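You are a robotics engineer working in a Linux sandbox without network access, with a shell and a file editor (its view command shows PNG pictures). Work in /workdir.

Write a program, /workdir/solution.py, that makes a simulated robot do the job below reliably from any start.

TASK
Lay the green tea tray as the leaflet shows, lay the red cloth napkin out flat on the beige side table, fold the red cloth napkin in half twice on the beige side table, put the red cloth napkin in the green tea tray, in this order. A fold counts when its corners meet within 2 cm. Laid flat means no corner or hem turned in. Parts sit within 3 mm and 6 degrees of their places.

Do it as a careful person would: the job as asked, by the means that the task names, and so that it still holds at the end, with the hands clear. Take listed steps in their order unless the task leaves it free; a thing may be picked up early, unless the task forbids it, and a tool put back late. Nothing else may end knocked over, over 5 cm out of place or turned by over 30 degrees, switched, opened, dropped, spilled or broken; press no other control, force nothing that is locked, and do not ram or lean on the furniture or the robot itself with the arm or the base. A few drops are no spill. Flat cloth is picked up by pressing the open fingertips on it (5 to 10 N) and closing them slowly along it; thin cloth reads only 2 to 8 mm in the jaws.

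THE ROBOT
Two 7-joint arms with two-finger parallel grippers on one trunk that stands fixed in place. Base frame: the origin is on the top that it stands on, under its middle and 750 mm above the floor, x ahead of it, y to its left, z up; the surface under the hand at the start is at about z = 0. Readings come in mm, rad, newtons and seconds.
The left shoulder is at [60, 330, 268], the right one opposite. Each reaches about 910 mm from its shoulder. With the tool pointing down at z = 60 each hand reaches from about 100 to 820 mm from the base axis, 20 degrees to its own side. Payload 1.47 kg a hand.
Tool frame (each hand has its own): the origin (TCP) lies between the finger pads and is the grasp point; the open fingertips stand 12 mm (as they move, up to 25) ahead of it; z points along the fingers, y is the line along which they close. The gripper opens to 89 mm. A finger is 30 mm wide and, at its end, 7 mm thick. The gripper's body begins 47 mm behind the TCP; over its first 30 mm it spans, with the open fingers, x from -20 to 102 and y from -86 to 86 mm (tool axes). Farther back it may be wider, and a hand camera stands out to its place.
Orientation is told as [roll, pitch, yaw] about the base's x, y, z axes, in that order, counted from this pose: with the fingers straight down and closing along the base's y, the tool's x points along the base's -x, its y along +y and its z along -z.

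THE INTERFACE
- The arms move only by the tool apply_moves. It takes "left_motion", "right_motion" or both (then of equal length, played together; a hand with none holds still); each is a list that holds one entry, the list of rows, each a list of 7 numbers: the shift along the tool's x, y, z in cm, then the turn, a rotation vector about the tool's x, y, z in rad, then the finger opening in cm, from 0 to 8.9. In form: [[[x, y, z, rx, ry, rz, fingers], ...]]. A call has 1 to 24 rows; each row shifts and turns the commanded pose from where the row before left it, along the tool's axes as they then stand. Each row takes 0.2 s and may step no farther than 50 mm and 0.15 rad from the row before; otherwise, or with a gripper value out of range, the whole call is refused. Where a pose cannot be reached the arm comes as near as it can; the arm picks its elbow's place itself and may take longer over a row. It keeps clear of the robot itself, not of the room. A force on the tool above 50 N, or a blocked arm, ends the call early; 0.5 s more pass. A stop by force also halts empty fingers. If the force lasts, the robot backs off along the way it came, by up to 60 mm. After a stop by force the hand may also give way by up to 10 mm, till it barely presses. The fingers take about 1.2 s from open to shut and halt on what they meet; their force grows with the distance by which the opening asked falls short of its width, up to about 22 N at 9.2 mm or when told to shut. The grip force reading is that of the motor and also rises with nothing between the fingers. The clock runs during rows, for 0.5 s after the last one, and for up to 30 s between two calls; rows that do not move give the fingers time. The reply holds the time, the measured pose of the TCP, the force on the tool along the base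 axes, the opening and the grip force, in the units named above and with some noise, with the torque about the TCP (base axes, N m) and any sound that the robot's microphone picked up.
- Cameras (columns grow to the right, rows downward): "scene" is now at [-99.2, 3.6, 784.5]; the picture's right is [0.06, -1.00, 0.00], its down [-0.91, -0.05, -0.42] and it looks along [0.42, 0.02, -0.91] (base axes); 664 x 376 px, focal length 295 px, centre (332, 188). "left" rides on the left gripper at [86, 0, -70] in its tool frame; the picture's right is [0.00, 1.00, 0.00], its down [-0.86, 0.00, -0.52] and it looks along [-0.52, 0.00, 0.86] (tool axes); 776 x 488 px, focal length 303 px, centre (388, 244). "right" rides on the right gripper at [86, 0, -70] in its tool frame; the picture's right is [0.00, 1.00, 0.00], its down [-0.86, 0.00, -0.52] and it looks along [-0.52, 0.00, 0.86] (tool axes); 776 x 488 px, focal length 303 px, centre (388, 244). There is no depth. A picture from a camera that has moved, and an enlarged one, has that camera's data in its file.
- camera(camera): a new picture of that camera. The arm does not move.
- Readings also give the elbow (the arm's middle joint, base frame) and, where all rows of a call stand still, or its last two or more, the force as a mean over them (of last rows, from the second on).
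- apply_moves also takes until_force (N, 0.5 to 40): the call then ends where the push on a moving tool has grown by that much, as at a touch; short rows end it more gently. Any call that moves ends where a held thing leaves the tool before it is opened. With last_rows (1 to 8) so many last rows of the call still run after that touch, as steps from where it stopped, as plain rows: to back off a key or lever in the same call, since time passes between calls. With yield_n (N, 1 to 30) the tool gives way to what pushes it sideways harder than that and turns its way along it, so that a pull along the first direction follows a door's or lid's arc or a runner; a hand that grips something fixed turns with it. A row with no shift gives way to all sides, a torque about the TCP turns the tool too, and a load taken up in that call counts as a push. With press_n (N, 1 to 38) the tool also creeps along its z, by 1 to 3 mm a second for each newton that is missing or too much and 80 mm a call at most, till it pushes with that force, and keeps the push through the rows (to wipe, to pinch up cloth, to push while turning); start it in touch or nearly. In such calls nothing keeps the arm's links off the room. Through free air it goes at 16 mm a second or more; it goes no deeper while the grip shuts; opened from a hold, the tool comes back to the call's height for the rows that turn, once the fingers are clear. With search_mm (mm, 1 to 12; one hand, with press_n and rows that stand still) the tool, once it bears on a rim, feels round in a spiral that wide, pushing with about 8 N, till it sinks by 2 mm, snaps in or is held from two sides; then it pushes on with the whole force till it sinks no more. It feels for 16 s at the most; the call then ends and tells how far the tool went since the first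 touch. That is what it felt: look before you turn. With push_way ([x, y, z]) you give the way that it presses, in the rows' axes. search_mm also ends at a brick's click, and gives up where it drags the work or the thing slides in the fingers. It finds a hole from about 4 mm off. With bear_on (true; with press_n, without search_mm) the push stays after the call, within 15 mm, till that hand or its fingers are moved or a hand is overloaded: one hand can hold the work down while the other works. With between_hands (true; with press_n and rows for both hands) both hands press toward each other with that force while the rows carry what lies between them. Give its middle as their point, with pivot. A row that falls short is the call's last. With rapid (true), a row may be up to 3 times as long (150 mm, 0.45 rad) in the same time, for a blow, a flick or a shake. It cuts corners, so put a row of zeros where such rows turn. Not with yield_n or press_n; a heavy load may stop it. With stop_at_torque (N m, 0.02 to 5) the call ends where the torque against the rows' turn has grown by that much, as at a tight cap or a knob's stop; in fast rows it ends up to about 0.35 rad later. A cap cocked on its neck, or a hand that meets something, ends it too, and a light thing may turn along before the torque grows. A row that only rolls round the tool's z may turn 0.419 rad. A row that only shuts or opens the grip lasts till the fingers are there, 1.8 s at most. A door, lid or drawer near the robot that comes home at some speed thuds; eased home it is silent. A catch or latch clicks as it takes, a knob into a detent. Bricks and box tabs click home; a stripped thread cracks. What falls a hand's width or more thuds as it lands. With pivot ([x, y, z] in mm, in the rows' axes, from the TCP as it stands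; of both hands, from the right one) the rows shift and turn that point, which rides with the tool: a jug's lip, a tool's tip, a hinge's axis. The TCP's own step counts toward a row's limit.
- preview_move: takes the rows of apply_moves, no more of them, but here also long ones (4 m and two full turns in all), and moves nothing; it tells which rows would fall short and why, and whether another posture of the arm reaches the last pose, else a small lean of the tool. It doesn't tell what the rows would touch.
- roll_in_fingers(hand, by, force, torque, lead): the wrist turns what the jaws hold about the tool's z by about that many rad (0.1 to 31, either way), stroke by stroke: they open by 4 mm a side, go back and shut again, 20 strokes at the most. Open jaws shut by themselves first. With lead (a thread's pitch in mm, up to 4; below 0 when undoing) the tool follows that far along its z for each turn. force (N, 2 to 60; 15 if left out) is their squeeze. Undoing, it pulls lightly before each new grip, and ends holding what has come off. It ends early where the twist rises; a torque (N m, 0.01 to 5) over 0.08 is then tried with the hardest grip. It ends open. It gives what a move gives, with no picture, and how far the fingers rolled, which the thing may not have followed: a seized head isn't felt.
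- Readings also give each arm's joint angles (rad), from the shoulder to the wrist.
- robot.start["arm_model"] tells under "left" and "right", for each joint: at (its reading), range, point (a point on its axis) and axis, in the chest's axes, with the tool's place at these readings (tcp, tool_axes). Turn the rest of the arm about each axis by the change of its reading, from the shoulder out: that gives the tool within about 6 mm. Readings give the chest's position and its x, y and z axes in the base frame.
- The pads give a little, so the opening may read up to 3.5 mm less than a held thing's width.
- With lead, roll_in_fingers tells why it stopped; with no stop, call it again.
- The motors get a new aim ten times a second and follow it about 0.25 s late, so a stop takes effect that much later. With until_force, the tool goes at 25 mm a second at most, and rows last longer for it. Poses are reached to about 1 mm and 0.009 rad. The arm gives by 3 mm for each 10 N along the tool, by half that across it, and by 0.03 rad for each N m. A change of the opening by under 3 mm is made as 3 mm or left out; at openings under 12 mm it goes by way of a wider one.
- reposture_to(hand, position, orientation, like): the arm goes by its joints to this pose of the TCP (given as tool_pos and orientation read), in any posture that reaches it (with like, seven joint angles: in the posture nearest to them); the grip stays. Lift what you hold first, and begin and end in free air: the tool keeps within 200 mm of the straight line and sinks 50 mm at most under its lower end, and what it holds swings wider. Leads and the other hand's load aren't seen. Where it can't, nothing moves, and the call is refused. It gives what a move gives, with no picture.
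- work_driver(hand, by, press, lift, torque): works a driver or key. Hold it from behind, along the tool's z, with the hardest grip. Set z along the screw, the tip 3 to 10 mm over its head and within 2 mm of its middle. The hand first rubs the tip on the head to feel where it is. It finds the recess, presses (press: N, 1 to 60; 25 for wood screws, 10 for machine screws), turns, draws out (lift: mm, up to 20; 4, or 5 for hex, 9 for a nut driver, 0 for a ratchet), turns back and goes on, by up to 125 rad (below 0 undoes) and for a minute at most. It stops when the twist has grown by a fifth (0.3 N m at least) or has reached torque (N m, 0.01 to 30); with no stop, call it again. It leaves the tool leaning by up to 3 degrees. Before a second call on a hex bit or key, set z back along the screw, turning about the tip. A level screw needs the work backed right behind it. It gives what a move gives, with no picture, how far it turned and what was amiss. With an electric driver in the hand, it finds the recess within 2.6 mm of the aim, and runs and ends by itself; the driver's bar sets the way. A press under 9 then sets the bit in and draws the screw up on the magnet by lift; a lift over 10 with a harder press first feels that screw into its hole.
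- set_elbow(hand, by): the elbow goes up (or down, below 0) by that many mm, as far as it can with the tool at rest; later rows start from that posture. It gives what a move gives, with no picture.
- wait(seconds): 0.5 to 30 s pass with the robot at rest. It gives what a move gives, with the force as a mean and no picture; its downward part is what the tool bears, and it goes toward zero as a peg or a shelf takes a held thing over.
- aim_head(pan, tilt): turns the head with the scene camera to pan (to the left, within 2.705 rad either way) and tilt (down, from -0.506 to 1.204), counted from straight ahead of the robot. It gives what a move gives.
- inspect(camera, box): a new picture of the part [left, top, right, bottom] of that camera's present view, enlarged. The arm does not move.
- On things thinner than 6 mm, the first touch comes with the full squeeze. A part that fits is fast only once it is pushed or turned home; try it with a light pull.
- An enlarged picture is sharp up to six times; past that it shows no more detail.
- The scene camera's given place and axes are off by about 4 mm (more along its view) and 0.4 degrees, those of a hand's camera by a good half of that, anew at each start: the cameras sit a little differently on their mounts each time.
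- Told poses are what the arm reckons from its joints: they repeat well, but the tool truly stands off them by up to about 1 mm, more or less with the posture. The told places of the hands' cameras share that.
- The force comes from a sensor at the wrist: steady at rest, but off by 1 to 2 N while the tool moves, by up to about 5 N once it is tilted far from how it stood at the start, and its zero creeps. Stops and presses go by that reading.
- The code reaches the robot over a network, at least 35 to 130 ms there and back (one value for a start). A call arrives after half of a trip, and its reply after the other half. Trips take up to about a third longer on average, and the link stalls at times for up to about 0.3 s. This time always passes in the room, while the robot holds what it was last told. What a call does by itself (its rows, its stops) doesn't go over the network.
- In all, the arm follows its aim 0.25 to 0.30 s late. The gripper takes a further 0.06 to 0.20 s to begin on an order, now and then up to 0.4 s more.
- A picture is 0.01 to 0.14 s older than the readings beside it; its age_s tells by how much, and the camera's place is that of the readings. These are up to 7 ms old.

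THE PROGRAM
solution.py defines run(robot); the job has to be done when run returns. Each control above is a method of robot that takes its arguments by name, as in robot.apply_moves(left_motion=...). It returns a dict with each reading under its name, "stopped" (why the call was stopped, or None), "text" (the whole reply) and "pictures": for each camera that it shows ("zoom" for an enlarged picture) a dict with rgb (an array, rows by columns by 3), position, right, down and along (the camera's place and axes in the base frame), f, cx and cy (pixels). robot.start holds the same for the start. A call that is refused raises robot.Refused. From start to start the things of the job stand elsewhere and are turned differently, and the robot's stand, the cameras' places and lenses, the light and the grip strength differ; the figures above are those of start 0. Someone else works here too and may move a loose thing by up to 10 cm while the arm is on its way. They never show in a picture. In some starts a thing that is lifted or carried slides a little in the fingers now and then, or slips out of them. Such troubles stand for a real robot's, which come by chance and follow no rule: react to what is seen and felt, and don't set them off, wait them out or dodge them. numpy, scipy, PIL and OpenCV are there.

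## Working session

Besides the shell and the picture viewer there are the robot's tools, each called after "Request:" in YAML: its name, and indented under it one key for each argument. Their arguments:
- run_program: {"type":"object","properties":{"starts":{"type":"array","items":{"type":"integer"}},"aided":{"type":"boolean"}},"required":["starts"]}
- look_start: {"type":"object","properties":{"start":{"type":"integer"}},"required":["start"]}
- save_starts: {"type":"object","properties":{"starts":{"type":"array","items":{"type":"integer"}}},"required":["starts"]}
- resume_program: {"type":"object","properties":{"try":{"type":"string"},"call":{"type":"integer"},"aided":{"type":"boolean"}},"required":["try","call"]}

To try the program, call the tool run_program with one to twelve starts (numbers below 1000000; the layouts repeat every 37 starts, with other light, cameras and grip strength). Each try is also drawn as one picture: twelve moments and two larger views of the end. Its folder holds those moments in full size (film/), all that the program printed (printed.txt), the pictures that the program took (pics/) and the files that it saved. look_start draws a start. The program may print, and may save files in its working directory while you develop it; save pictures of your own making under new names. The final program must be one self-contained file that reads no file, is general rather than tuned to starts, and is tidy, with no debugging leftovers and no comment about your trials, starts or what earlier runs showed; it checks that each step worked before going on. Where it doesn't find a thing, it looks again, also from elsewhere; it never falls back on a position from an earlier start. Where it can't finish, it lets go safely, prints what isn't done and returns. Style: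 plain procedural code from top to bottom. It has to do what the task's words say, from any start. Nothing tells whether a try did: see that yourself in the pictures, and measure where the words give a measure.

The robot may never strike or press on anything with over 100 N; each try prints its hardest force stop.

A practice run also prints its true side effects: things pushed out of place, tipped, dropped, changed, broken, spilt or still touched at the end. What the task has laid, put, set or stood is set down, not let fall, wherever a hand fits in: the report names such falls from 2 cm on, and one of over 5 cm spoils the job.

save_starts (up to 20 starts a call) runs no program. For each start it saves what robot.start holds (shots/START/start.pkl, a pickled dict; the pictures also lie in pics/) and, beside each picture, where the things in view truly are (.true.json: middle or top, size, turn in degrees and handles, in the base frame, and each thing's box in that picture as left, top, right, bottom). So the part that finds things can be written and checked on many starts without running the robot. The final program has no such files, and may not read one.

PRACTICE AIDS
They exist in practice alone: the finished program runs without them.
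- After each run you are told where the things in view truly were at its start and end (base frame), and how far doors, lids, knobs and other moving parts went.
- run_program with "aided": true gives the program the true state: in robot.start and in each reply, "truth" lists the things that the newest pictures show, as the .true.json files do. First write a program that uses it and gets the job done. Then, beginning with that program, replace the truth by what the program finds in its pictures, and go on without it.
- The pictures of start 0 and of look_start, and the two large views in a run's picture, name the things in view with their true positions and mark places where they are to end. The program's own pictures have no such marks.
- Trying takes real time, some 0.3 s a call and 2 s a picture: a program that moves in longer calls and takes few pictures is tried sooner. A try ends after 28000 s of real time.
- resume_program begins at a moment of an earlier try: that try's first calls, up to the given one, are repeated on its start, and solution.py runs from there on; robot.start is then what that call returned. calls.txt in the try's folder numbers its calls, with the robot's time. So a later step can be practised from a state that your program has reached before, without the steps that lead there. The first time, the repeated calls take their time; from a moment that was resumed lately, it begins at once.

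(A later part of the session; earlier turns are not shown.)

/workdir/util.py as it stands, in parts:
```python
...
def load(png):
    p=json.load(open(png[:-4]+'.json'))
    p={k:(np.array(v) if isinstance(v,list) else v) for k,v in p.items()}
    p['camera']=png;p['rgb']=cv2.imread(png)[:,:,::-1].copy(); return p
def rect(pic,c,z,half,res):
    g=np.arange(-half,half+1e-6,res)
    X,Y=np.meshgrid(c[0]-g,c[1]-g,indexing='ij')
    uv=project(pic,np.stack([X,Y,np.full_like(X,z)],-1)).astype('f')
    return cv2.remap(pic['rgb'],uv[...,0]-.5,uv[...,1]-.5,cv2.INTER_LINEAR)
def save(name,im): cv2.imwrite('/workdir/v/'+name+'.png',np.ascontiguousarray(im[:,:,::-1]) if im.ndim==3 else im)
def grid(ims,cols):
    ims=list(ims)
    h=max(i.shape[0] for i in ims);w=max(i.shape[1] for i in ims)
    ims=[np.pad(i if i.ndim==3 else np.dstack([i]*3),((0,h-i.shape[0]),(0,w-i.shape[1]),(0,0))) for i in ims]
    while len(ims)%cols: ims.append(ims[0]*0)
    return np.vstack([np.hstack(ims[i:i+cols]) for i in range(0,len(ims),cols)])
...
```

```bash
cd /workdir && cat src/napsee.py src/dev.py lib.py whole.py exp.py build.sh
```

```text
# ---------------------------------------------------------------- seeing the napkin

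def cloth_layers(pic, grid):
    """Redness, yellowness and sight of each cell of a level grid; what the dark fingers cover counts as unseen."""
    values, seen = sample(pic, grid, tints(pic))
    fingers = (values[..., 0] < 4.0) & (values[..., 1] < 0.3) & (values[..., 1] > -0.2)
    fingers = cv2.morphologyEx(fingers.astype(np.uint8), cv2.MORPH_OPEN, disc(4))
    return values[..., 1], values[..., 2], seen & ~cv2.dilate(fingers, disc(4)).astype(bool)


def shape_of(grid, red, yellow, seen):
    """The napkin on a grid: its patch, stripes, outline, middle and share of its full area. None if it is not there."""
    strong = seen & (red > 0.5)
    if strong.sum() * CELL ** 2 < 1500:
        return None
    patch = cv2.morphologyEx((seen & (red > 0.48 * np.percentile(red[strong], 70))).astype(np.uint8), cv2.MORPH_CLOSE, disc(4))
    patch = ndimage.binary_fill_holes(blobs(cv2.morphologyEx(patch, cv2.MORPH_OPEN, disc(1)))[0])
    plain, bright = np.percentile(yellow[patch], [40, 96])
    border = max(cv2.findContours(patch.astype(np.uint8), cv2.RETR_EXTERNAL, cv2.CHAIN_APPROX_NONE)[0], key=len)[:, 0, ::-1]
    hidden = ~ndimage.binary_erosion(seen, disc(3))[tuple(border.T)]
    return {"origin": grid[0, 0, :2], "patch": patch.astype(np.float32), "stripes": np.clip((yellow - plain) / (bright - plain), 0, 1) * patch,
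            "outline": grid[tuple(border.T)][:, :2], "hidden": hidden, "middle": grid[patch][:, :2].mean(0), "share": patch.sum() * (CELL / SIDE) ** 2}


def read(shape, layer, points):
    """A layer of a shape at points of the table."""
    cells = (np.asarray(points) - shape["origin"]) / CELL
    return ndimage.map_coordinates(shape[layer], np.moveaxis(cells, -1, 0), order=1)


def in_frame(origin, way, along, across):
    """Points given along a direction and to the left of it."""
    return origin + np.asarray(along, float)[..., None] * heading(way) + np.asarray(across, float)[..., None] * heading(way + np.pi / 2)


def squareness(shape, tip, way):
    """How much a tip looks like a corner that lies flat: a right angle with its two stripes at their distance (0 to 1)."""
    best, run, shifts = 0.0, np.arange(10.0, 62.0, 4.0), np.arange(-4.0, 4.1, 2.0)[:, None]
    for turn in (-0.12, -0.06, 0.0, 0.06, 0.12):
        edge = way + turn - np.pi / 4
        stripes = min(read(shape, "stripes", in_frame(tip, edge, *uv)).mean(-1).max() for uv in ((MARGIN + shifts, run), (run, MARGIN + shifts)))
        inside, outside = (read(shape, "patch", [in_frame(tip, edge, run, d), in_frame(tip, edge, d, run)]).mean() for d in (5.0, -6.0))
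        best = max(best, min(stripes / 0.6, 1.0) * inside * (1 - outside))
    return best


def tips_of(shape):
    """The outline's tips, each with its place, the way into the cloth, its angle and how much it is a flat corner."""
    outline, angles = shape["outline"], np.arange(72) * np.pi / 36
    spokes = heading(angles).T
    cover = np.mean([read(shape, "patch", outline[:, None] + r * spokes) for r in (14.0, 24.0, 34.0)], 0)
    opening = cover.mean(1) * 2 * np.pi
    tips = []
    for i in np.argsort(opening):
        if opening[i] < 2.35 and not shape["hidden"][i] and all(np.linalg.norm(outline[i] - t["p"]) > 40 for t in tips):
            way = np.arctan2(*(cover[i] @ spokes)[::-1])
            near = outline[np.linalg.norm(outline - outline[i], axis=1) < 6]
            p = near[np.argsort(near @ heading(way))[:3]].mean(0) - 2 * heading(way)
            tips.append({"p": p, "way": way, "angle": opening[i], "square": squareness(shape, p, way)})
    return tips


def find_stripe(shape, start, way, span=22.0, swing=0.3):
    """The stripe that runs into the cloth near a point of its rim: where it meets the rim, and its direction. Or None."""
    shifts, run = np.arange(-span, span + 0.1, 0.5), np.arange(8.0, 80.0, 2.0)
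    turns = np.arange(-swing, swing + 0.01, 0.02)
    score = np.array([read(shape, "stripes", in_frame(start, way + t, run, shifts[:, None])).mean(1) for t in turns])
    t, s = np.unravel_index(ndimage.gaussian_filter(score, (1, 2)).argmax(), score.shape)
    way, steps = way + turns[t], np.arange(-30.0, 30.0, 0.5)
    start = in_frame(start, way, 0.0, shifts[s])
    covered = read(shape, "patch", in_frame(start, way, steps[:, None], [-12, -8, 8, 12])).mean(1)
    if score[t, s] < 0.5 or covered[0] > 0.3 or covered[-1] < 0.7:
        return None
    return in_frame(start, way, 30.0 - 0.5 * covered.sum(), 0.0), way


def box_of(shape):
    """The rectangle that fits the outline: its middle, the direction of its long side, its sides and how full it is."""
    centre, sides, angle = cv2.minAreaRect(shape["outline"].astype(np.float32))
    way = np.radians(angle) + (np.pi / 2 if sides[1] > sides[0] else 0.0)
    return np.array(centre), way, np.array(sorted(sides)[::-1]), shape["share"] * SIDE ** 2 / np.prod(sides)


def weave_at(shape, p):
    """The direction of the stripes round a point, up to quarter turns."""
    slopes = np.gradient(ndimage.gaussian_filter(read(shape, "stripes", mesh(p - 39, p + 39, CELL, 0.0)[..., :2]), 1.0))
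    slope = slopes[0] + 1j * slopes[1]
    return np.angle(np.sum(slope ** 4 / (abs(slope) ** 2 + 1e-9))) / 4


def rim_of(shape):
    """The outline in steps of 3 mm: points, the ways into the cloth, and how far it strays from a straight line there."""
    closed = ndimage.gaussian_filter1d(shape["outline"], 2.0, axis=0, mode="wrap")
    run = np.r_[0, np.cumsum(np.linalg.norm(np.diff(closed, axis=0), axis=1))]
    points = np.column_stack([np.interp(np.arange(0, run[-1], 3.0), run, c) for c in closed.T])
    near = np.stack([np.roll(points, -k, 0) for k in range(-7, 8)], 1)
    ways = np.arctan2(*(near[:, -3:].mean(1) - near[:, :3].mean(1)).T[::-1]) + np.pi / 2
    if read(shape, "patch", points + 6 * heading(ways).T).mean() < 0.5:
        points, near, ways = points[::-1], near[::-1], ways[::-1] + np.pi
    return points, ways, np.ptp((near * heading(ways).T[:, None]).sum(-1), axis=1)


def hems_of(shape):
    """The stretches of the outline that are hems, known by the stripe that runs beside them; each as points and ways in."""
    points, ways, stray = rim_of(shape)
    depths, along = np.arange(6.0, 62.0, 1.5), np.arange(-22.0, 23.0, 4.0)
    found = np.zeros(len(points), bool)
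    for i in np.flatnonzero(stray < 5.0):
        lines = np.max([read(shape, "stripes", in_frame(points[i], ways[i], depths[:, None] + t * along, along)).mean(1) for t in (-0.08, 0, 0.08)], 0)
        found[i] = lines.max() > 0.5 and abs(depths[lines.argmax()] - MARGIN) < 7.5 and lines[depths < 33].max() < 0.45
    first = np.argmax(stray)
    points, ways, found = (np.roll(v, -first, 0) for v in (points, ways, found))
    hems = []
    for i in np.flatnonzero(found):
        if hems and i - hems[-1][-1] < 22 and abs(wrap(ways[i] - ways[hems[-1][-1]])) < 0.5:
            hems[-1].append(i)
        else:
            hems.append([i])
    return [{"points": points[h], "ways": ways[h]} for h in hems if len(h) > 4 and len(h) > 0.5 * (h[-1] - h[0])]

def truth(name):
    return [t for t in now["reply"].get("truth", []) if name in t["name"]]


def box3(c, r, z0, z1):
    return [[c[0] + a, c[1] + b, z] for a in (-r, r) for b in (-r, r) for z in (z0, z1)]


def say(tag, hand):
    r = now["reply"]
    print(tag, "t", r["clock"], hand[0], r[hand + "_tool_pos"], r[hand + "_orientation"], "F", r[hand + "_wrist_force"], "w", width(hand), r[hand + "_grip_force"], r["stopped"] or "")


def nap(tag=""):
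    t = truth("napkin")
    if not t:
        print(tag, "napkin not seen"); return None
    t = t[0]
    print(tag, "nap", np.array(t["own_corners"]).astype(int).tolist(), "top", t["top_z"], "open", t["lies_open"], {k: v for k, v in t.items() if k not in ("name", "centre", "corners", "top_z", "own_corners", "lies_open", "box")})
    return np.array(t["own_corners"])


def keep(name, pic, **more):
    import pickle
    pickle.dump(dict(pic=pic, truth=now["reply"].get("truth"), reply={k: v for k, v in now["reply"].items() if k != "pictures"}, **more), open(name + ".pkl", "wb"))
    return pic


def note(*a):
    np.set_printoptions(precision=2, suppress=True, linewidth=200)
    with open("log.txt", "a") as f:
        print(round(now["reply"]["clock"]), *[round(float(x), 2) if isinstance(x, (float, np.floating)) else x for x in a], file=f)


def check(kind, foot, extra):
    t = [t for t in now["reply"].get("truth", []) if t["name"].endswith(kind)]
    if t:
        t = min(t, key=lambda t: np.linalg.norm(np.array(t["centre"][:2]) - foot[:2]))
        note("  true", kind, foot, "err", foot[:2] - t["centre"][:2], t["foot_top_z"], "tilt", t["tilt"], extra)


def check_held(hand, kind, offset):
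    keep(f"held_{kind}_{round(now['reply']['clock'])}", picture(hand), offset=offset)
    check(kind, position(hand) + attitude(hand) @ offset, "held")


_call = call


def call(name, **args):
    r = _call(name, **args)
    if r.get("stopped") and "as much as was asked" not in r["stopped"]:
        note("STOP", name, r["stopped"])
    odd = [l for l in r["text"].split("\n") if not l.startswith(("clock", "left_", "right_", "chest", "head pan", "left joints", "right joints")) and not any(w in l for w in ("hardest press", "stops so far", "as much as was asked", "stopped in row"))]
    if odd and name not in ("camera", "inspect") and odd != now.get("odd"):
        note("TEXT", name, odd)
        now["odd"] = odd
    if "left_elbow" in r:
        import json
        with open("joints.txt", "a") as f:
            print(json.dumps([name, r["clock"]] + [r[h + k] for h in HANDS for k in ("_tool_pos", "_orientation", "_joint angles", "_elbow", "_wrist_force", "_gripper_width")]), file=f)
    return r


ARM = {'left': {'at': [0.4222, -0.42883, -0.11886, 2.28394, -0.05358, 1.28578, -2.81679], 'range': [[-3.05433, 3.05433], [-2.02458, 2.05949], [-3.05433, 3.05433], [-0.05236, 3.15905], [-3.05433, 3.05433], [-1.65806, 3.10669], [-3.05433, 3.05433]], 'point': [[60.0, 330.0, 0.0], [60.0, 330.0, 0.0], [-51.1, 379.9, 266.5], [-5.4, 366.2, 288.2], [327.6, 256.9, 265.6], [327.6, 256.9, 265.6], [399.4, 232.5, 168.5]], 'axis': [[0.0, 0.0, -1.0], [0.4098, 0.9122, 0.0], [0.3793, -0.1704, -0.9094], [0.3086, 0.9499, -0.0493], [-0.9079, 0.3096, 0.2827], [0.3233, 0.9463, 0.0021], [0.0008, -0.0025, 1.0]], 'slides': [False, False, False, False, False, False, False], 'tcp': [399.3, 232.9, 18.7], 'tool_axes': [[-1.0, 0.0044, 0.0008], [0.0044, 1.0, 0.0025], [-0.0008, 0.0025, -1.0]]}, 'right': {'at': [0.89658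, -0.35483, -0.25552, 2.15094, -0.08849, 1.33745, -2.46423], 'range': [[-3.05433, 3.05433], [-2.02458, 2.05949], [-3.05433, 3.05433], [-0.05236, 3.15905], [-3.05433, 3.05433], [-1.65806, 3.10669], [-3.05433, 3.05433]], 'point': [[60.0, -330.0, 0.0], [60.0, -330.0, 0.0], [-3.6, -409.5, 274.8], [36.5, -380.6, 292.4], [314.5, -166.0, 287.8], [314.5, -166.0, 287.8], [373.5, -118.4, 190.6]], 'axis': [[0.0, 0.0, 1.0], [-0.7812, 0.6243, 0.0], [-0.2169, -0.2714, 0.9377], [-0.6078, 0.7892, 0.0878], [0.7578, 0.6095, -0.2328], [-0.6264, 0.7795, 0.0019], [-0.0024, 0.0005, -1.0]], 'slides': [False, False, False, False, False, False, False], 'tcp': [373.1, -118.3, 40.8], 'tool_axes': [[-1.0, 0.0005, 0.0024], [0.0005, 1.0, 0.0005], [-0.0024, 0.0005, -1.0]]}}


def resume(robot, tray):
    now.update(robot=robot, reply=robot.start, arm=ARM, chest=np.array([0.0, 0.0, 268.0]))
    if "left_tool_pos" not in robot.start:
        call("wait", seconds=0.5)
    now["grip"] = {h: OPEN if width(h) > 85 else (0.0 if width(h) < 9 else width(h)) for h in HANDS}
    now["table"] = np.array([tray[0] - 415.0, tray[1] - 260]), np.array([tray[0] + 362.0, tray[1] + 915])
    now["row"] = np.array([tray[0] + 107.5, tray[1], 0.0])
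    now.update(leaflet=np.array([tray[0] + 197.0, tray[1] + (190 if tray[1] > -300 else 280)]), folds=[], creases=[], held=[])
    now["laid"] = [{"kind": k, "ring": r, "foot": seat(k, r), "off": np.zeros(2)} for k, r in SETTING]


def top_view(name, centre, half=300):
    pic = keep(name, zoom("scene", picture("scene"), box3(centre, half, 0, 20)))
    return nap(name)

def tag(name):
    return "%04d_%s" % (now["reply"]["clock"], name)


def state(name):
    t = truth("napkin")
    if t:
        t = t[0]
        c = np.array(t["own_corners"])
        d = lambda i, j: int(np.linalg.norm(c[i] - c[j]))
        note("  ==", name, "open", t["lies_open"], "top", t["top_z"], c.astype(int).tolist(), "sides", [d(0, 1), d(1, 2), d(2, 3), d(3, 0)], "diag", [d(0, 2), d(1, 3)])


def saw(pic, shape):
    keep(tag("view"), pic, shape={**shape, "patch": shape["patch"].astype(bool), "stripes": shape["stripes"].astype(np.float16)})
    state("view")
    note("  saw", round(shape["share"], 3), box_of(shape)[2], round(box_of(shape)[3], 3), len(now.get("folds", [])), [(t["p"].astype(int).tolist(), int(np.degrees(t["angle"])), round(float(t["square"]), 1)) for t in tips_of(shape)])


def film(name):
    keep(tag(name), picture("scene"))
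    state(name)


def leaves(name, way):
    keep(tag(name), picture("scene"))
    t = truth("napkin")
    if t:
        c = np.array(t[0]["own_corners"])
        d = c[:, :2] - fingertips("right")[:2]
        note("  ==", name, "along", (d @ heading(way)).round().astype(int), "across", (d @ heading(way + np.pi / 2)).round().astype(int), "z", c[:, 2].astype(int), "tips z", [round(fingertips(h)[2]) for h in HANDS], "w", [width(h) for h in HANDS])


T0 = time.time()


def time_check():
    if time.time() - T0 > LIMIT * 60:
        raise RuntimeError("time is up")
LIMIT = 42


def run(robot):
    begin(robot)
    try:
        lay_tray()
        note("TRAY DONE", round((time.time() - T0) / 60, 1))
        print("napkin", do_napkin())
    except Exception as e:
        import traceback
        print("FAILED", traceback.format_exc() if not isinstance(e, RuntimeError) else e)
    note("END", round((time.time() - T0) / 60, 1))
LIMIT = 28


def hung(name, hand):
    keep(tag(name), picture("scene"))
    t = truth("napkin")
    if t:
        note("  ==", name, ((np.array(t[0]["own_corners"]) - position(hand)) @ attitude(hand)).astype(int).tolist())


def try_hang(shape, last, mode, rng, first):
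    c = np.array(truth("napkin")[0]["own_corners"])
    tips = tips_of(shape)
    for t in tips:
        d = np.linalg.norm(c[:, :2] - t["p"], axis=1) + c[:, 2] * 0.3
        t["own"] = int(d.argmin()) if d.min() < 18 else None
    if first:
        tips = [t for t in tips if t["own"] == 1] or tips
    else:
        tips = [t for t in tips if max(slack(h, pinch_point(t)) for h in HANDS) > 0]
    tip = max(tips, key=lambda t: (t["own"] is not None) + t["square"] - 0.7 * (t["own"] == last))
    side = int(rng.choice([-1, 1]))
    clean = tip["square"] > 0.55 and not first
    point = lambda t: hem_point(t, side) if clean else in_frame(t["p"], t["way"] - side * np.pi / 4, 12.0, side * 27.0)
    p = point(tip)
    if first == 2 and (slack("left", p) < 0 or rng.random() < 0.3):
        note("DRAW", tip["p"], slack("left", p))
        draw_in(tip["p"] + 22 * heading(tip["way"]))
        return "drawn"
    hand = "left" if slack("left", p) > min(slack("right", p), 0) else "right"
    lane = find_lane({hand: 0}, 0.0, HANG, -np.pi / 2 if hand == "left" else np.pi / 2, 1.5, (420, 120), work_spot())
    end, way, path = lane
    ridge = tip["way"] - side * np.pi / 4
    turn = wrap(way + np.pi - tip["way"] - side * np.radians(mode))
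    yaw = either_way(hand, p, ridge, turn, [end - path[0][0] * heading(way), end])
    gap = 44.0 if clean else 34.0
    take_turn(hand)
    closer = hover(hand, p, yaw, gap)
    own = tip["own"]
    tip = same_tip(closer, tip) or tip
    p, holds = point(tip), {hand: (0, yaw + turn - way, 0.0)}
    note("HANG", hand, "own", own, "side", side, "mode", mode, "clean", clean, "ridge in tool", round(np.cos(ridge - yaw)), "way", way)
    if pinch({hand: p}, gap, 8.0 if clean else 22.0)[0] < 1.2 and pinch({hand: p + 5 * heading(tip["way"])}, gap + 8, 22.0)[0] < 1.2:
        leave([hand], way, 40.0, 0.0)
        return own
    if not bear(holds, lifting(p, way - turn, 0.0, lane, 0.0), 45.0):
        give_up_hold([hand])
        return own
    hung("hung", hand)
    if first or rng.random() < 0.4:
        shake(hand, 7.0 * heading(way + np.pi / 2))
        hung("shaken", hand)
    bear(holds, landing(lane, 0.0), 32.0)
    film("landed")
    if abs(mode) < 60:
        unpinch([hand], gap)
    else:
        leave([hand], way, 30.0, 25.0)
    now["napkin"] = end - 190 * heading(way)
    return own


def run(robot):
    begin(robot)
    rng = np.random.default_rng(int(abs(position("left")[0] * 10)))
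    try:
        lay_tray()
        note("TRAY DONE", round((time.time() - T0) / 60, 1))
        now["napkin"] = np.mean(now["cloth"], 0) if now["cloth"] else work_spot()
        now["cloth"], now["folds"] = [], []
        shape, last = view_napkin(), None
        last = try_hang(shape, None, int(rng.choice([0, 90, -90, 180])), rng, 2)
        if last == "drawn":
            last = try_hang(view_napkin(), None, int(rng.choice([0, 90, -90, 180])), rng, 1)
        for mode in rng.permutation([90, -90, 135, -135, 180, 45]):
            shape = view_napkin()
            time_check()
            last = try_hang(shape, last, int(mode), rng, 0)
        view_napkin()
    except Exception as e:
        import traceback
        print("FAILED", traceback.format_exc() if not isinstance(e, RuntimeError) else e)
    note("END", round((time.time() - T0) / 60, 1))
#!/bin/bash
cd /workdir; cat src/base.py src/see.py src/napsee.py src/arm.py src/tray.py src/cloth.py $(ls src/fold.py 2>/dev/null) src/dev.py lib.py ${1:-exp.py} > solution.py; python3 -m py_compile solution.py
```

```bash
cd /workdir && ls runs | tail -30; for s in 1 14 6 0; do echo == $s; grep -n "FOLD1\|FOLD2" -A0 runs/070_start$s/log.txt; ls runs/070_start$s/*.pkl | tr '\n' ' ' | sed 's#runs/070_start[0-9]*/##g' | fold -w 200 | tail -4; echo; done; cat views.py; head -5 runs/070_start1/calls.txt
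```

```text
067_start4
067_start6
067_start7
067_start8
067_start9
068_start0
069_start0
069_start10
069_start11
069_start18
069_start23
069_start25
069_start27
069_start3
069_start30
069_start34
069_start36
069_start4
070_start0
070_start1
070_start10
070_start14
070_start23
070_start3
070_start30
070_start36
070_start4
070_start6
070_start7
070_start9
== 1
129:760 FOLD1
--
138:814 FOLD2
0399_view.pkl 0413_view.pkl 0418_hover_l.pkl 0470_view.pkl 0472_hover_l.pkl 0476_hover_r.pkl 0502_taut.pkl 0520_view.pkl 0524_hover_l.pkl 0528_hover_r.pkl 0558_taut.pkl 0582_view.pkl 0587_hover_l.pkl 
0590_hover_r.pkl 0610_taut.pkl 0632_view.pkl 0636_hover_l.pkl 0642_hover_r.pkl 0666_taut.pkl 0690_view.pkl 0696_hover_l.pkl 0699_hover_r.pkl 0737_taut.pkl 0759_view.pkl 0763_hover_l.pkl 0767_hover_r.p
kl 0786_fold1_l.pkl 0786_fold1_r.pkl 0794_hang1.pkl 0814_view.pkl 0822_hover_r.pkl 0843_pinched.pkl 0843_pinched_r.pkl 0854_spine_l.pkl 0892_both.pkl 0897_hang2.pkl 0907_laid2.pkl 0918_view.pkl 0925_h
over_l.pkl sight115.pkl sight169.pkl sight182.pkl sight274.pkl sight287.pkl sight343.pkl sight392.pkl sight66.pkl 
== 14
89:554 FOLD1
--
98:610 FOLD2
2_view.pkl 0785_hover_l.pkl 0789_view.pkl 0792_hover_l.pkl 0796_view.pkl 0799_hover_l.pkl 0802_view.pkl 0805_hover_l.pkl 0809_view.pkl 0812_hover_l.pkl 0816_view.pkl 0820_hover_l.pkl 0823_view.pkl 082
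6_hover_l.pkl 0829_view.pkl 0832_hover_l.pkl 0836_view.pkl 0839_hover_l.pkl 0842_view.pkl 0846_hover_l.pkl 0849_view.pkl 0852_hover_l.pkl 0856_view.pkl 0859_hover_l.pkl 0863_hover_r.pkl 0889_taut.pkl 
0909_view.pkl 0911_hover_l.pkl 0915_hover_r.pkl 0935_taut.pkl 0959_view.pkl 0962_hover_l.pkl 0967_hover_r.pkl 0994_taut.pkl sight133.pkl sight188.pkl sight239.pkl sight294.pkl sight309.pkl sight363.pk
l sight377.pkl sight80.pkl 
== 6
103:723 FOLD1
--
109:787 FOLD2
0395_view.pkl 0402_hover_l.pkl 0405_view.pkl 0408_hover_l.pkl 0470_view.pkl 0473_hover_l.pkl 0478_hover_r.pkl 0506_taut.pkl 0526_view.pkl 0531_hover_l.pkl 0537_hover_r.pkl 0566_taut.pkl 0590_view.pkl 
0594_hover_l.pkl 0599_hover_r.pkl 0630_taut.pkl 0650_view.pkl 0653_hover_l.pkl 0658_hover_r.pkl 0696_taut.pkl 0722_view.pkl 0726_hover_l.pkl 0732_hover_r.pkl 0760_fold1_l.pkl 0760_fold1_r.pkl 0766_han
g1.pkl 0786_view.pkl 0794_hover_r.pkl 0809_pinched.pkl 0809_pinched_r.pkl 0819_spine_l.pkl 0839_both.pkl 0845_hang2.pkl 0853_laid2.pkl 0866_view.pkl 0871_hover_l.pkl sight134.pkl sight148.pkl sight204
.pkl sight255.pkl sight315.pkl sight331.pkl sight389.pkl sight81.pkl 
== 0
83:594 FOLD1
--
90:643 FOLD2
0404_view.pkl 0419_view.pkl 0422_hover_l.pkl 0470_view.pkl 0473_hover_l.pkl 0478_hover_r.pkl 0502_taut.pkl 0526_view.pkl 0529_hover_l.pkl 0533_hover_r.pkl 0570_taut.pkl 0593_view.pkl 0596_hover_l.pkl 
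0601_hover_r.pkl 0615_fold1_l.pkl 0615_fold1_r.pkl 0621_hang1.pkl 0643_view.pkl 0652_hover_r.pkl 0733_pinched.pkl 0733_pinched_r.pkl 0745_spine_l.pkl 0775_both.pkl 0781_hang2.pkl 0791_laid2.pkl 0804_v
iew.pkl 0810_hover_l.pkl 0847_view.pkl 0852_hover_l.pkl 0857_hover_r.pkl 0896_taut.pkl sight116.pkl sight172.pkl sight222.pkl sight304.pkl sight379.pkl sight394.pkl sight70.pkl 
from util import *
import sys,os
# views.py cols res dirs_or_files... : all napkin views of a run
cols,res=int(sys.argv[1]),float(sys.argv[2]); half=float(os.environ.get('HALF',230))
pats=sys.argv[3:] or [max(glob.glob('runs/*'),key=os.path.getmtime)]
ims=[]
for p in pats:
  for q in sorted(glob.glob(p)):
    for f in sorted(glob.glob(q+'/*_view.pkl')) if os.path.isdir(q) else [q]:
        d=pickle.load(open(f,'rb')); sh=d['shape']; sh={**sh,'patch':sh['patch'].astype('f'),'stripes':sh['stripes'].astype('f')}
        t=[t for t in d['truth'] or [] if 'napkin' in t['name']]; t=t[0] if t else None
        im=shape_pic(sh,half,res,t,rect(d['pic'],sh['middle'],2,half,res))
        cv2.putText(im,f"{f.split('_start')[-1][:-9]} {sh['share']:.2f}"+(f"/{t['lies_open']}" if t else ''),(3,12),0,.42,(160,0,160),1); ims.append(im)
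save('a',grid(ims,cols))
1 1.2 s aim_head
2 1.3 s camera
3 6.9 s apply_moves
4 9.9 s apply_moves
5 9.9 s camera
```

```bash
cd /workdir && cat mock.py util.py; cat t23.py; sed -n 1,60p src/see.py
```

```text
import sys, pickle, glob, os, numpy as np
os.makedirs('/tmp/mock', exist_ok=True)
src = open('/workdir/solution.py').read()
G = {}
exec(compile(src, 'solution.py', 'exec'), G)
globals().update({k: v for k, v in G.items() if not k.startswith('__')})
import re
if 'ARM' not in G: exec(re.search(r'^ARM = .*$', open('/workdir/src/dev.py').read(), re.M).group(0))
class Mock:
    class Refused(Exception): pass
    def __init__(s, layers=1.9):
        s.q = {h: np.array(ARM[h]['at']) for h in HANDS}; s.w = {h: 89.0 for h in HANDS}; s.t = 0; s.layers = layers; s.log = []
        now.update(arm=ARM, chest=np.array([0, 0, 268.]))
        s.pose = {h: skeleton(h, s.q[h])[2:] for h in HANDS}
        s.start = s.reply()
    def reply(s, stopped=None):
        r = {'clock': s.t, 'stopped': stopped, 'text': ''}
        for h in HANDS:
            p, A = s.pose[h]
            r.update({h + '_tool_pos': list(p), h + '_orientation': list(Rotation.from_matrix(A @ DOWN).as_euler('xyz')), h + '_gripper_width': max(s.w[h], s.layers), h + '_grip_force': 22.0,
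                      h + '_wrist_force': [0, 0, 0], h + '_joint angles': list(s.q[h]), h + '_elbow': list(skeleton(h, s.q[h])[0][3])})
        return r
    def apply_moves(s, left_motion=None, right_motion=None, until_force=None, press_n=None, push_way=None):
        ms = {h: m[0] for h, m in (('left', left_motion), ('right', right_motion)) if m}
        for k in range(len(next(iter(ms.values())))):
            for h, rows in ms.items():
                row = np.array(rows[k]); p, A = s.pose[h]
                assert np.linalg.norm(row[:3]) <= 5.001 and np.linalg.norm(row[3:6]) <= 0.1501 and 0 <= row[6] <= 8.9001, row
                p, A = p + A @ row[:3] * 10, A @ rot(row[3:6]); p[2] = max(p[2], 25.0)
                for _ in range(3): s.q[h] = follow(h, s.q[h], p, A)
                s.pose[h] = p, A; s.w[h] = row[6] * 10
            s.t += 0.2; s.log.append({h: (s.q[h].copy(), s.pose[h][0].copy(), s.w[h]) for h in HANDS})
            if until_force == 2.5 and k == 1: break
        s.t += 0.5
        return s.reply()
    def reposture_to(s, hand, position, orientation, like=None):
        s.q[hand] = np.array(like); s.pose[hand] = np.array(position), Rotation.from_euler('xyz', orientation).as_matrix() @ DOWN; s.t += 1.3
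        return s.reply()
def setup(tray, layers=1.9):
    m = Mock(layers)
    now.update(robot=m, reply=m.start, grip={h: OPEN for h in HANDS}, parts=[], cloth=[], folds=[])
    now['table'] = np.array([tray[0] - 415.0, tray[1] - 260]), np.array([tray[0] + 362.0, tray[1] + 915])
    now['row'] = np.array([tray[0] + 107.5, tray[1], 0.0])
    now['laid'] = []; now['leaflet'] = np.array([tray[0] + 197., tray[1] + (185 if tray[1] > -300 else 280)])
    now['laid'] = [{'kind': k, 'ring': r, 'foot': seat(k, r), 'off': np.zeros(2)} for k, r in SETTING]
    for h, p in (('right', [330, -470, 320.]), ('left', [400, 200, 400.])):
        go(h, p=at(position(h), 300.)); travel(h, np.array(p), azimuth(h, p) + np.pi)
    m.log.clear(); m.t = 0
    return m
for n in ('keep', 'film', 'leaves', 'saw', 'note'): G[n] = lambda *a, **k: None
G['picture'] = lambda c: None
def use(shape):
    def hover(hand, xy, yaw, gap):
        rise(hand, 110.0); travel(hand, at(xy, 120.0), yaw, then=[{'p': at(xy, 27.0)}], grip=gap); return shape
    G['hover'] = hover
def load_shape(f):
    sh = pickle.load(open(f, 'rb'))['shape']; return {**sh, 'patch': sh['patch'].astype('f'), 'stripes': sh['stripes'].astype('f')}
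exec(re.search(r'def balls.*?(?=def lean_to)', open('/workdir/kin2.py').read(), re.S).group(0))
def audit(m):
    gap = wall = lim = 1e9
    for s in m.log[::2]:
        a, b = balls('left', s['left'][0], s['left'][2]), balls('right', s['right'][0], s['right'][2])
        D = np.linalg.norm(a[:, None, :3] - b[None, :, :3], axis=-1) - a[:, None, 3] - b[None, :, 3]
        if D.min() < gap:
            i, j = np.unravel_index(D.argmin(), D.shape); gap = D.min(); where = f" L{s['left'][1].round()} R{s['right'][1].round()} {a[i].round()} {b[j].round()}"
        pts, piv, _, _ = skeleton('left', s['left'][0]); wall = min(wall, now['table'][1][1] - (pts[3][1] + 78 * piv[3][1] + 48))
        for h in HANDS:
            r = np.array(ARM[h]['range']); lim = min(lim, (s[h][0] - r[:, 0]).min(), (r[:, 1] - s[h][0]).min())
    return f'arms {gap:.0f} wall {wall:.0f} joint {lim:.2f} t {m.t:.0f}' + (where if gap < 20 else '')
os.chdir('/tmp/mock')
import json,cv2,numpy as np,pickle,glob
exec(open('/workdir/src/base.py').read())
exec(open('/workdir/src/see.py').read())
np.set_printoptions(precision=2,suppress=True,linewidth=170)
def load(png):
    p=json.load(open(png[:-4]+'.json'))
    p={k:(np.array(v) if isinstance(v,list) else v) for k,v in p.items()}
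    p['camera']=png;p['rgb']=cv2.imread(png)[:,:,::-1].copy(); return p
def rect(pic,c,z,half,res):
    g=np.arange(-half,half+1e-6,res)
    X,Y=np.meshgrid(c[0]-g,c[1]-g,indexing='ij')
    uv=project(pic,np.stack([X,Y,np.full_like(X,z)],-1)).astype('f')
    return cv2.remap(pic['rgb'],uv[...,0]-.5,uv[...,1]-.5,cv2.INTER_LINEAR)
def save(name,im): cv2.imwrite('/workdir/v/'+name+'.png',np.ascontiguousarray(im[:,:,::-1]) if im.ndim==3 else im)
def grid(ims,cols):
    ims=list(ims)
    h=max(i.shape[0] for i in ims);w=max(i.shape[1] for i in ims)
    ims=[np.pad(i if i.ndim==3 else np.dstack([i]*3),((0,h-i.shape[0]),(0,w-i.shape[1]),(0,0))) for i in ims]
    while len(ims)%cols: ims.append(ims[0]*0)
    return np.vstack([np.hstack(ims[i:i+cols]) for i in range(0,len(ims),cols)])
def circ(c,r,z,n=90):
    a=np.linspace(0,2*np.pi,n); return np.stack([c[0]+r*np.cos(a),c[1]+r*np.sin(a),np.full(n,z)],-1)
def draw(im,pic,P,col=(255,0,255),k=1):
    uv=(project(pic,P)*k-.5)*16
    cv2.polylines(im,[uv.astype(np.int32)],False,col,1,cv2.LINE_AA,4)
exec(open('/workdir/src/napsee.py').read())
def shape_pic(shape,half=250,res=1.0,d=None,rgb=None):
    c=shape['middle']; 
    if rgb is None:
        g=np.arange(-half,half,res); X,Y=np.meshgrid(c[0]-g,c[1]-g,indexing='ij'); P=np.dstack([X,Y])
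        im=np.dstack([read(shape,'patch',P)*150+read(shape,'stripes',P)*100,read(shape,'stripes',P)*200,0*X]).astype(np.uint8)
    else: im=rgb.copy()
    px=lambda q:(int((half-(q[1]-c[1]))/res),int((half-(q[0]-c[0]))/res))
    for q,h in zip(shape['outline'],shape['hidden']):
        if h: cv2.circle(im,px(q),1,(0,0,255),-1)
    for h in hems_of(shape):
        for q in h['points']: cv2.circle(im,px(q),1,(0,0,255),-1)
        cv2.putText(im,f"{np.linalg.norm(h['points'][0]-h['points'][-1]):.0f}",px(h['points'].mean(0)-16*heading(h['ways'][0])+[-5,12]),0,.45,(0,0,0),1)
    for t in [t for t in tips_of(shape) if t['square']>0.55]:
        cv2.line(im,px(t['p']),px(t['p']+28*heading(t['way'])),(0,255,0),1); cv2.putText(im,f"{t['square']:.1f}",tuple(np.array(px(t['p']))+[-15,-4]),0,.45,(0,70,0) if rgb is not None else (0,255,0),1)
    for i,p in enumerate(d['own_corners'] if d else []):
        cv2.circle(im,px(p),3,(0,255,255),1); cv2.putText(im,f'{i}:{int(p[2])}',tuple(np.array(px(p))+[4,10]),0,.4,(0,0,255),1)
    return im
exec(open('/workdir/mock.py').read())
def flat(mid,way):
    grid=mesh(mid-260,mid+260,CELL,2.0); d=grid[...,:2]-mid; u,v=d@heading(way),d@heading(way+np.pi/2)
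    red=((abs(u)<156)&(abs(v)<156))*1.0; st=sum((abs(w-k)<2.5)*1.0 for w in (u,v) for k in np.arange(-110,111,55))
    return shape_of(grid,red,np.clip(st,0,1)*red,np.ones(red.shape,bool))
lanes=[]
fl=G['find_lane']
def f2(*a,**k):
    r=fl(*a,**k); lanes.append(r); return r
G['find_lane']=f2
for tray in ((322,-434),(372,-434),(322,-184),(372,-184),(322,-284),(372,-334)):
    m=setup(tray); now.update(creases=[],held=[]); mid,way=work_spot(),0.1; ident=0
    for k in range(6):
        sh=flat(mid,way); use(sh); m.log.clear(); before=list(now['held'])
        park('right'); travel('left',at(mid,400.),azimuth('left',mid)+np.pi); m.log.clear()
        unfold(sh); l=lanes[-1]
        mid,way=l[0]-144*heading(l[1]),l[1]
        import copy; 
        print(tray,'lane',l[0],round(l[1],2),round(l[2][0][0]),'held',[int(round(wrap(w-way)/1.57)) for w in now['held']],audit(m),end='')
        sh=flat(mid,way); use(sh); keepf=dict(now); m.log.clear(); park('right'); travel('left',at(mid,400.),azimuth('left',mid)+np.pi); m.log.clear()
        ok=fold_once(sh); print(' | fold',ok,audit(m) if ok else ''); now['folds']=[]
f='/workdir/runs/067_start7/0346_view.pkl'; sh=load_shape(f); m=setup((322,-434)); now.update(creases=[],held=[]); use(sh); G['note']=print; unfold(sh); print(audit(m))

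# ---------------------------------------------------------------- pictures

def tones(pic):
    """Brightness, redness and yellowness as logarithms, so that shade changes only the first."""
    if "tones" not in pic:
        r, g, b = np.moveaxis(np.log(cv2.GaussianBlur(pic["rgb"].astype(np.float32), (0, 0), 0.7) + 6.0), -1, 0)
        pic["tones"] = np.dstack([(r + g + b) / 3, r - g, g - b])
    return pic["tones"]


def sample(pic, points, image=None):
    """The picture's values at points in space, and whether each of them is in view."""
    image = tones(pic) if image is None else image
    uv = project(pic, points).astype(np.float32) - 0.5
    seen = (uv[..., 0] > 0) & (uv[..., 1] > 0) & (uv[..., 0] < image.shape[1] - 1) & (uv[..., 1] < image.shape[0] - 1)
    flat = uv if uv.ndim == 3 else uv.reshape(1, -1, 2)
    values = cv2.remap(image, flat[..., 0], flat[..., 1], cv2.INTER_LINEAR, borderMode=cv2.BORDER_REPLICATE)
    return values.reshape(uv.shape[:-1] + image.shape[2:]), seen


def mesh(lo, hi, cell, z):
    x, y = np.meshgrid(np.arange(lo[0], hi[0], cell), np.arange(lo[1], hi[1], cell), indexing="ij")
    return np.dstack([x, y, np.full_like(x, z)])


def hoops(centre, radii, count=48, axes=np.eye(3)):
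    """Points on circles round a centre, as an array of radii by angles by 3."""
    a = np.arange(count) * 2 * np.pi / count
    out = np.outer(np.cos(a), axes[:, 0]) + np.outer(np.sin(a), axes[:, 1])
    return np.asarray(centre, float) + np.asarray(radii, float)[:, None, None] * out


def roundness(pic, grid, cell, radius):
    """For each cell of a level grid, how well the picture's edges form a circle round it."""
    values, seen = sample(pic, grid)
    values = cv2.GaussianBlur(values * np.float32([1, 2.5, 1.5]), (0, 0), 0.7)
    slope = (cv2.Sobel(values, -1, 0, 1) + 1j * cv2.Sobel(values, -1, 1, 0)) / (8 * cell)
    field = (slope ** 2).sum(-1) / ((abs(slope) ** 2).sum(-1) + 0.02 ** 2) * seen
    n = int(radius / cell) + 3
    offset = (np.arange(-n, n + 1)[:, None] + 1j * np.arange(-n, n + 1)) * cell
    weight = np.exp(-0.5 * ((abs(offset) - radius) / cell) ** 2)
    kernel = weight / weight.sum() * np.exp(2j * np.angle(offset))
    return sum(cv2.filter2D(part(field).astype(np.float32), -1, part(kernel), borderType=cv2.BORDER_CONSTANT) for part in (np.real, np.imag))


def peaks(score, floor, reach):
    top = (score == ndimage.maximum_filter(score, reach)) & (score > floor)
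    return sorted(map(tuple, np.argwhere(top)), key=lambda i: -score[i])


def wood_tone(pic):
    """Redness and yellowness of the table in this camera; all other colours are judged against it."""
    values, seen = sample(pic, mesh((100, -250), (650, 480), 8.0, 0.0))
    known = now["wood"].get(pic["camera"])
    centre, spread = (np.array([0.08, 0.28]), np.array([0.17, 0.18])) if known is None else (known, np.array([0.05, 0.07]))
    for _ in range(4):
        near = seen & (abs(values[..., 1:] - centre) < spread).all(-1) & (values[..., 0] > 4.2) & (values[..., 0] < 5.45)
        if near.sum() < 400:
            break
```

```bash
cd /workdir && cat > t24.py <<'E'
from util import *
ims=[]
for f in ['070_start1/0814_view','070_start14/0610_view','070_start6/0786_view','070_start0/0643_view']:
    fs=glob.glob('runs/'+f[:-9]+'*_view.pkl'); t=int(f[-9:-5]); f=min(fs,key=lambda x:abs(int(x[-13:-9])-t))
    d=pickle.load(open(f,'rb')); ims.append(rect(d['pic'],d['shape']['middle'],2,190,0.8))
    print(f,[t for t in d['truth'] if 'napkin' in t['name']])
save('a',grid(ims,2))
E
python3 t24.py; sed -n 125,142p runs/070_start1/log.txt; grep -n " 8[01][0-9]\.[0-9] s\| 79[0-9]\.[0-9] s" runs/070_start1/calls.txt; ls runs/051* runs/052*
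```

```text
runs/070_start1/0814_view.pkl [{'name': 'red cloth napkin', 'centre': [412.0, 5.0, 2.0], 'corners': [[334.0, -156.0, 1.0], [487.0, -152.0, 15.0], [485.0, 163.0, 16.0], [344.0, 165.0, 1.0]], 'top_z': 17.0, 'own_corners': [[334.0, -156.0, 1.0], [340.0, 157.0, 9.0], [344.0, 165.0, 1.0], [341.0, -152.0, 1.0]], 'lies_open': 0.5}]
runs/070_start14/0609_view.pkl [{'name': 'red cloth napkin', 'centre': [410.0, 14.0, 2.0], 'corners': [[334.0, -143.0, 1.0], [485.0, -144.0, 15.0], [490.0, 172.0, 13.0], [333.0, 171.0, 1.0]], 'top_z': 17.0, 'own_corners': [[338.0, -140.0, 1.0], [334.0, -143.0, 1.0], [333.0, 171.0, 1.0], [341.0, 173.0, 1.0]], 'lies_open': 0.51}]
runs/070_start6/0786_view.pkl [{'name': 'red cloth napkin', 'centre': [458.0, 187.0, 3.0], 'corners': [[387.0, 29.0, 4.0], [533.0, 34.0, 15.0], [531.0, 341.0, 15.0], [384.0, 342.0, 4.0]], 'top_z': 16.0, 'own_corners': [[389.0, 31.0, 3.0], [387.0, 29.0, 4.0], [384.0, 342.0, 4.0], [392.0, 345.0, 1.0]], 'lies_open': 0.49}]
runs/070_start0/0643_view.pkl [{'name': 'red cloth napkin', 'centre': [462.0, 188.0, 2.0], 'corners': [[387.0, 33.0, 1.0], [538.0, 30.0, 15.0], [541.0, 344.0, 14.0], [386.0, 345.0, 2.0]], 'top_z': 15.0, 'own_corners': [[392.0, 32.0, 1.0], [387.0, 33.0, 1.0], [386.0, 345.0, 2.0], [408.0, 328.0, 1.0]], 'lies_open': 0.49}]
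737 taut 194.74 span 229.25
737   == taut open 0.21 top 320.0 [[119, 99, 40], [330, 300, 55], [335, 246, 275], [182, 96, 280]] sides [291, 226, 214, 248] diag [351, 337]
760   == view open 0.99 top 13.0 [[188, 15, 1], [409, 234, 6], [634, 27, 1], [415, -200, 2]] sides [311, 305, 315, 312] diag [446, 434]
760   saw 0.96 [313.14 311.65] 0.98 0 [([188, 16], 97, 1.0), ([410, -195], 98, 1.0), ([627, 28], 99, 1.0), ([404, 235], 101, 1.0)]
760 FOLD1
760 lane [470.     5.59] 0.0 (260.0, 178) free 6.33 lies 33.9
786 pinch {'left': (2.0, 28.3, 38.0), 'right': (2.0, 26.7, 38.0)}
786 elbow left -13.87 12.97 [510.4 123.   28.8] [ 0.18  0.42  0.25  2.15 -0.19  0.59 -1.76] [-0.05  0.46  0.48  2.14 -0.37  0.62 -1.63]
795   == hang1 along [-1 -8  6  2] across [-13 299 304  -7] z [35 42 35 36] tips z [178, 178] w [2.0, 2.0]
796 elbow left 9.8 19.45 [255.1 149.8 171.6] [ 0.07 -0.84  0.64  2.77  0.5   1.15 -1.26] [ 0.29 -0.75  0.44  2.78  0.33  1.08 -1.1 ]
808 elbow right 15.07 21.79 [ 496.2 -138.5  138.5] [ 0.88  0.15 -0.48  2.15  0.1   0.85 -1.23] [ 0.06  0.14  0.36  2.16 -0.06  0.85 -1.11]
814   == view open 0.5 top 17.0 [[334, -156, 1], [340, 157, 9], [344, 165, 1], [341, -152, 1]] sides [313, 12, 317, 8] diag [321, 309]
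814   saw 0.48 [319.52 152.45] 0.98 1 [([482, 169], 85, 1.0), ([483, -152], 90, 1.0), ([332, -152], 96, 1.0), ([343, 166], 120, 0.7)]
814 FOLD2
814 lane [ 340.   -204.41] -1.27 (260.0, 178) free 1.64 lies 26.73
843 pinch {'right': (2.8, 27.7, 66.0)}
843   == pinched along [ 119 -119 -140  117] across [-39 -29 -19 -30] z [1 5 1 1] tips z [297, 7] w [88.8, 2.8]
867 pinch {'left': (12.4, 20.6, 58.0)}
498:498 791.3 s apply_moves
499:499 793.3 s apply_moves
500:500 794.6 s apply_moves
501:501 794.6 s camera
502:502 795.9 s apply_moves
503:503 797.0 s reposture_to
504:504 799.2 s apply_moves
505:505 800.8 s apply_moves
506:506 801.8 s apply_moves
507:507 802.8 s apply_moves
508:508 805.2 s apply_moves
509:509 807.5 s apply_moves
510:510 809.4 s reposture_to
511:511 812.0 s apply_moves
512:512 814.3 s apply_moves
513:513 814.5 s camera
514:514 817.5 s apply_moves
runs/051_start2:
calls.txt
film
film.png
joints.txt
pics
printed.txt
solution.py

runs/052_start2:
a_see.pkl
calls.txt
done.pkl
film
film.png
joints.txt
mid.pkl
pics
printed.txt
solution.py
upper.pkl
upper_l.pkl
upper_r.pkl
```

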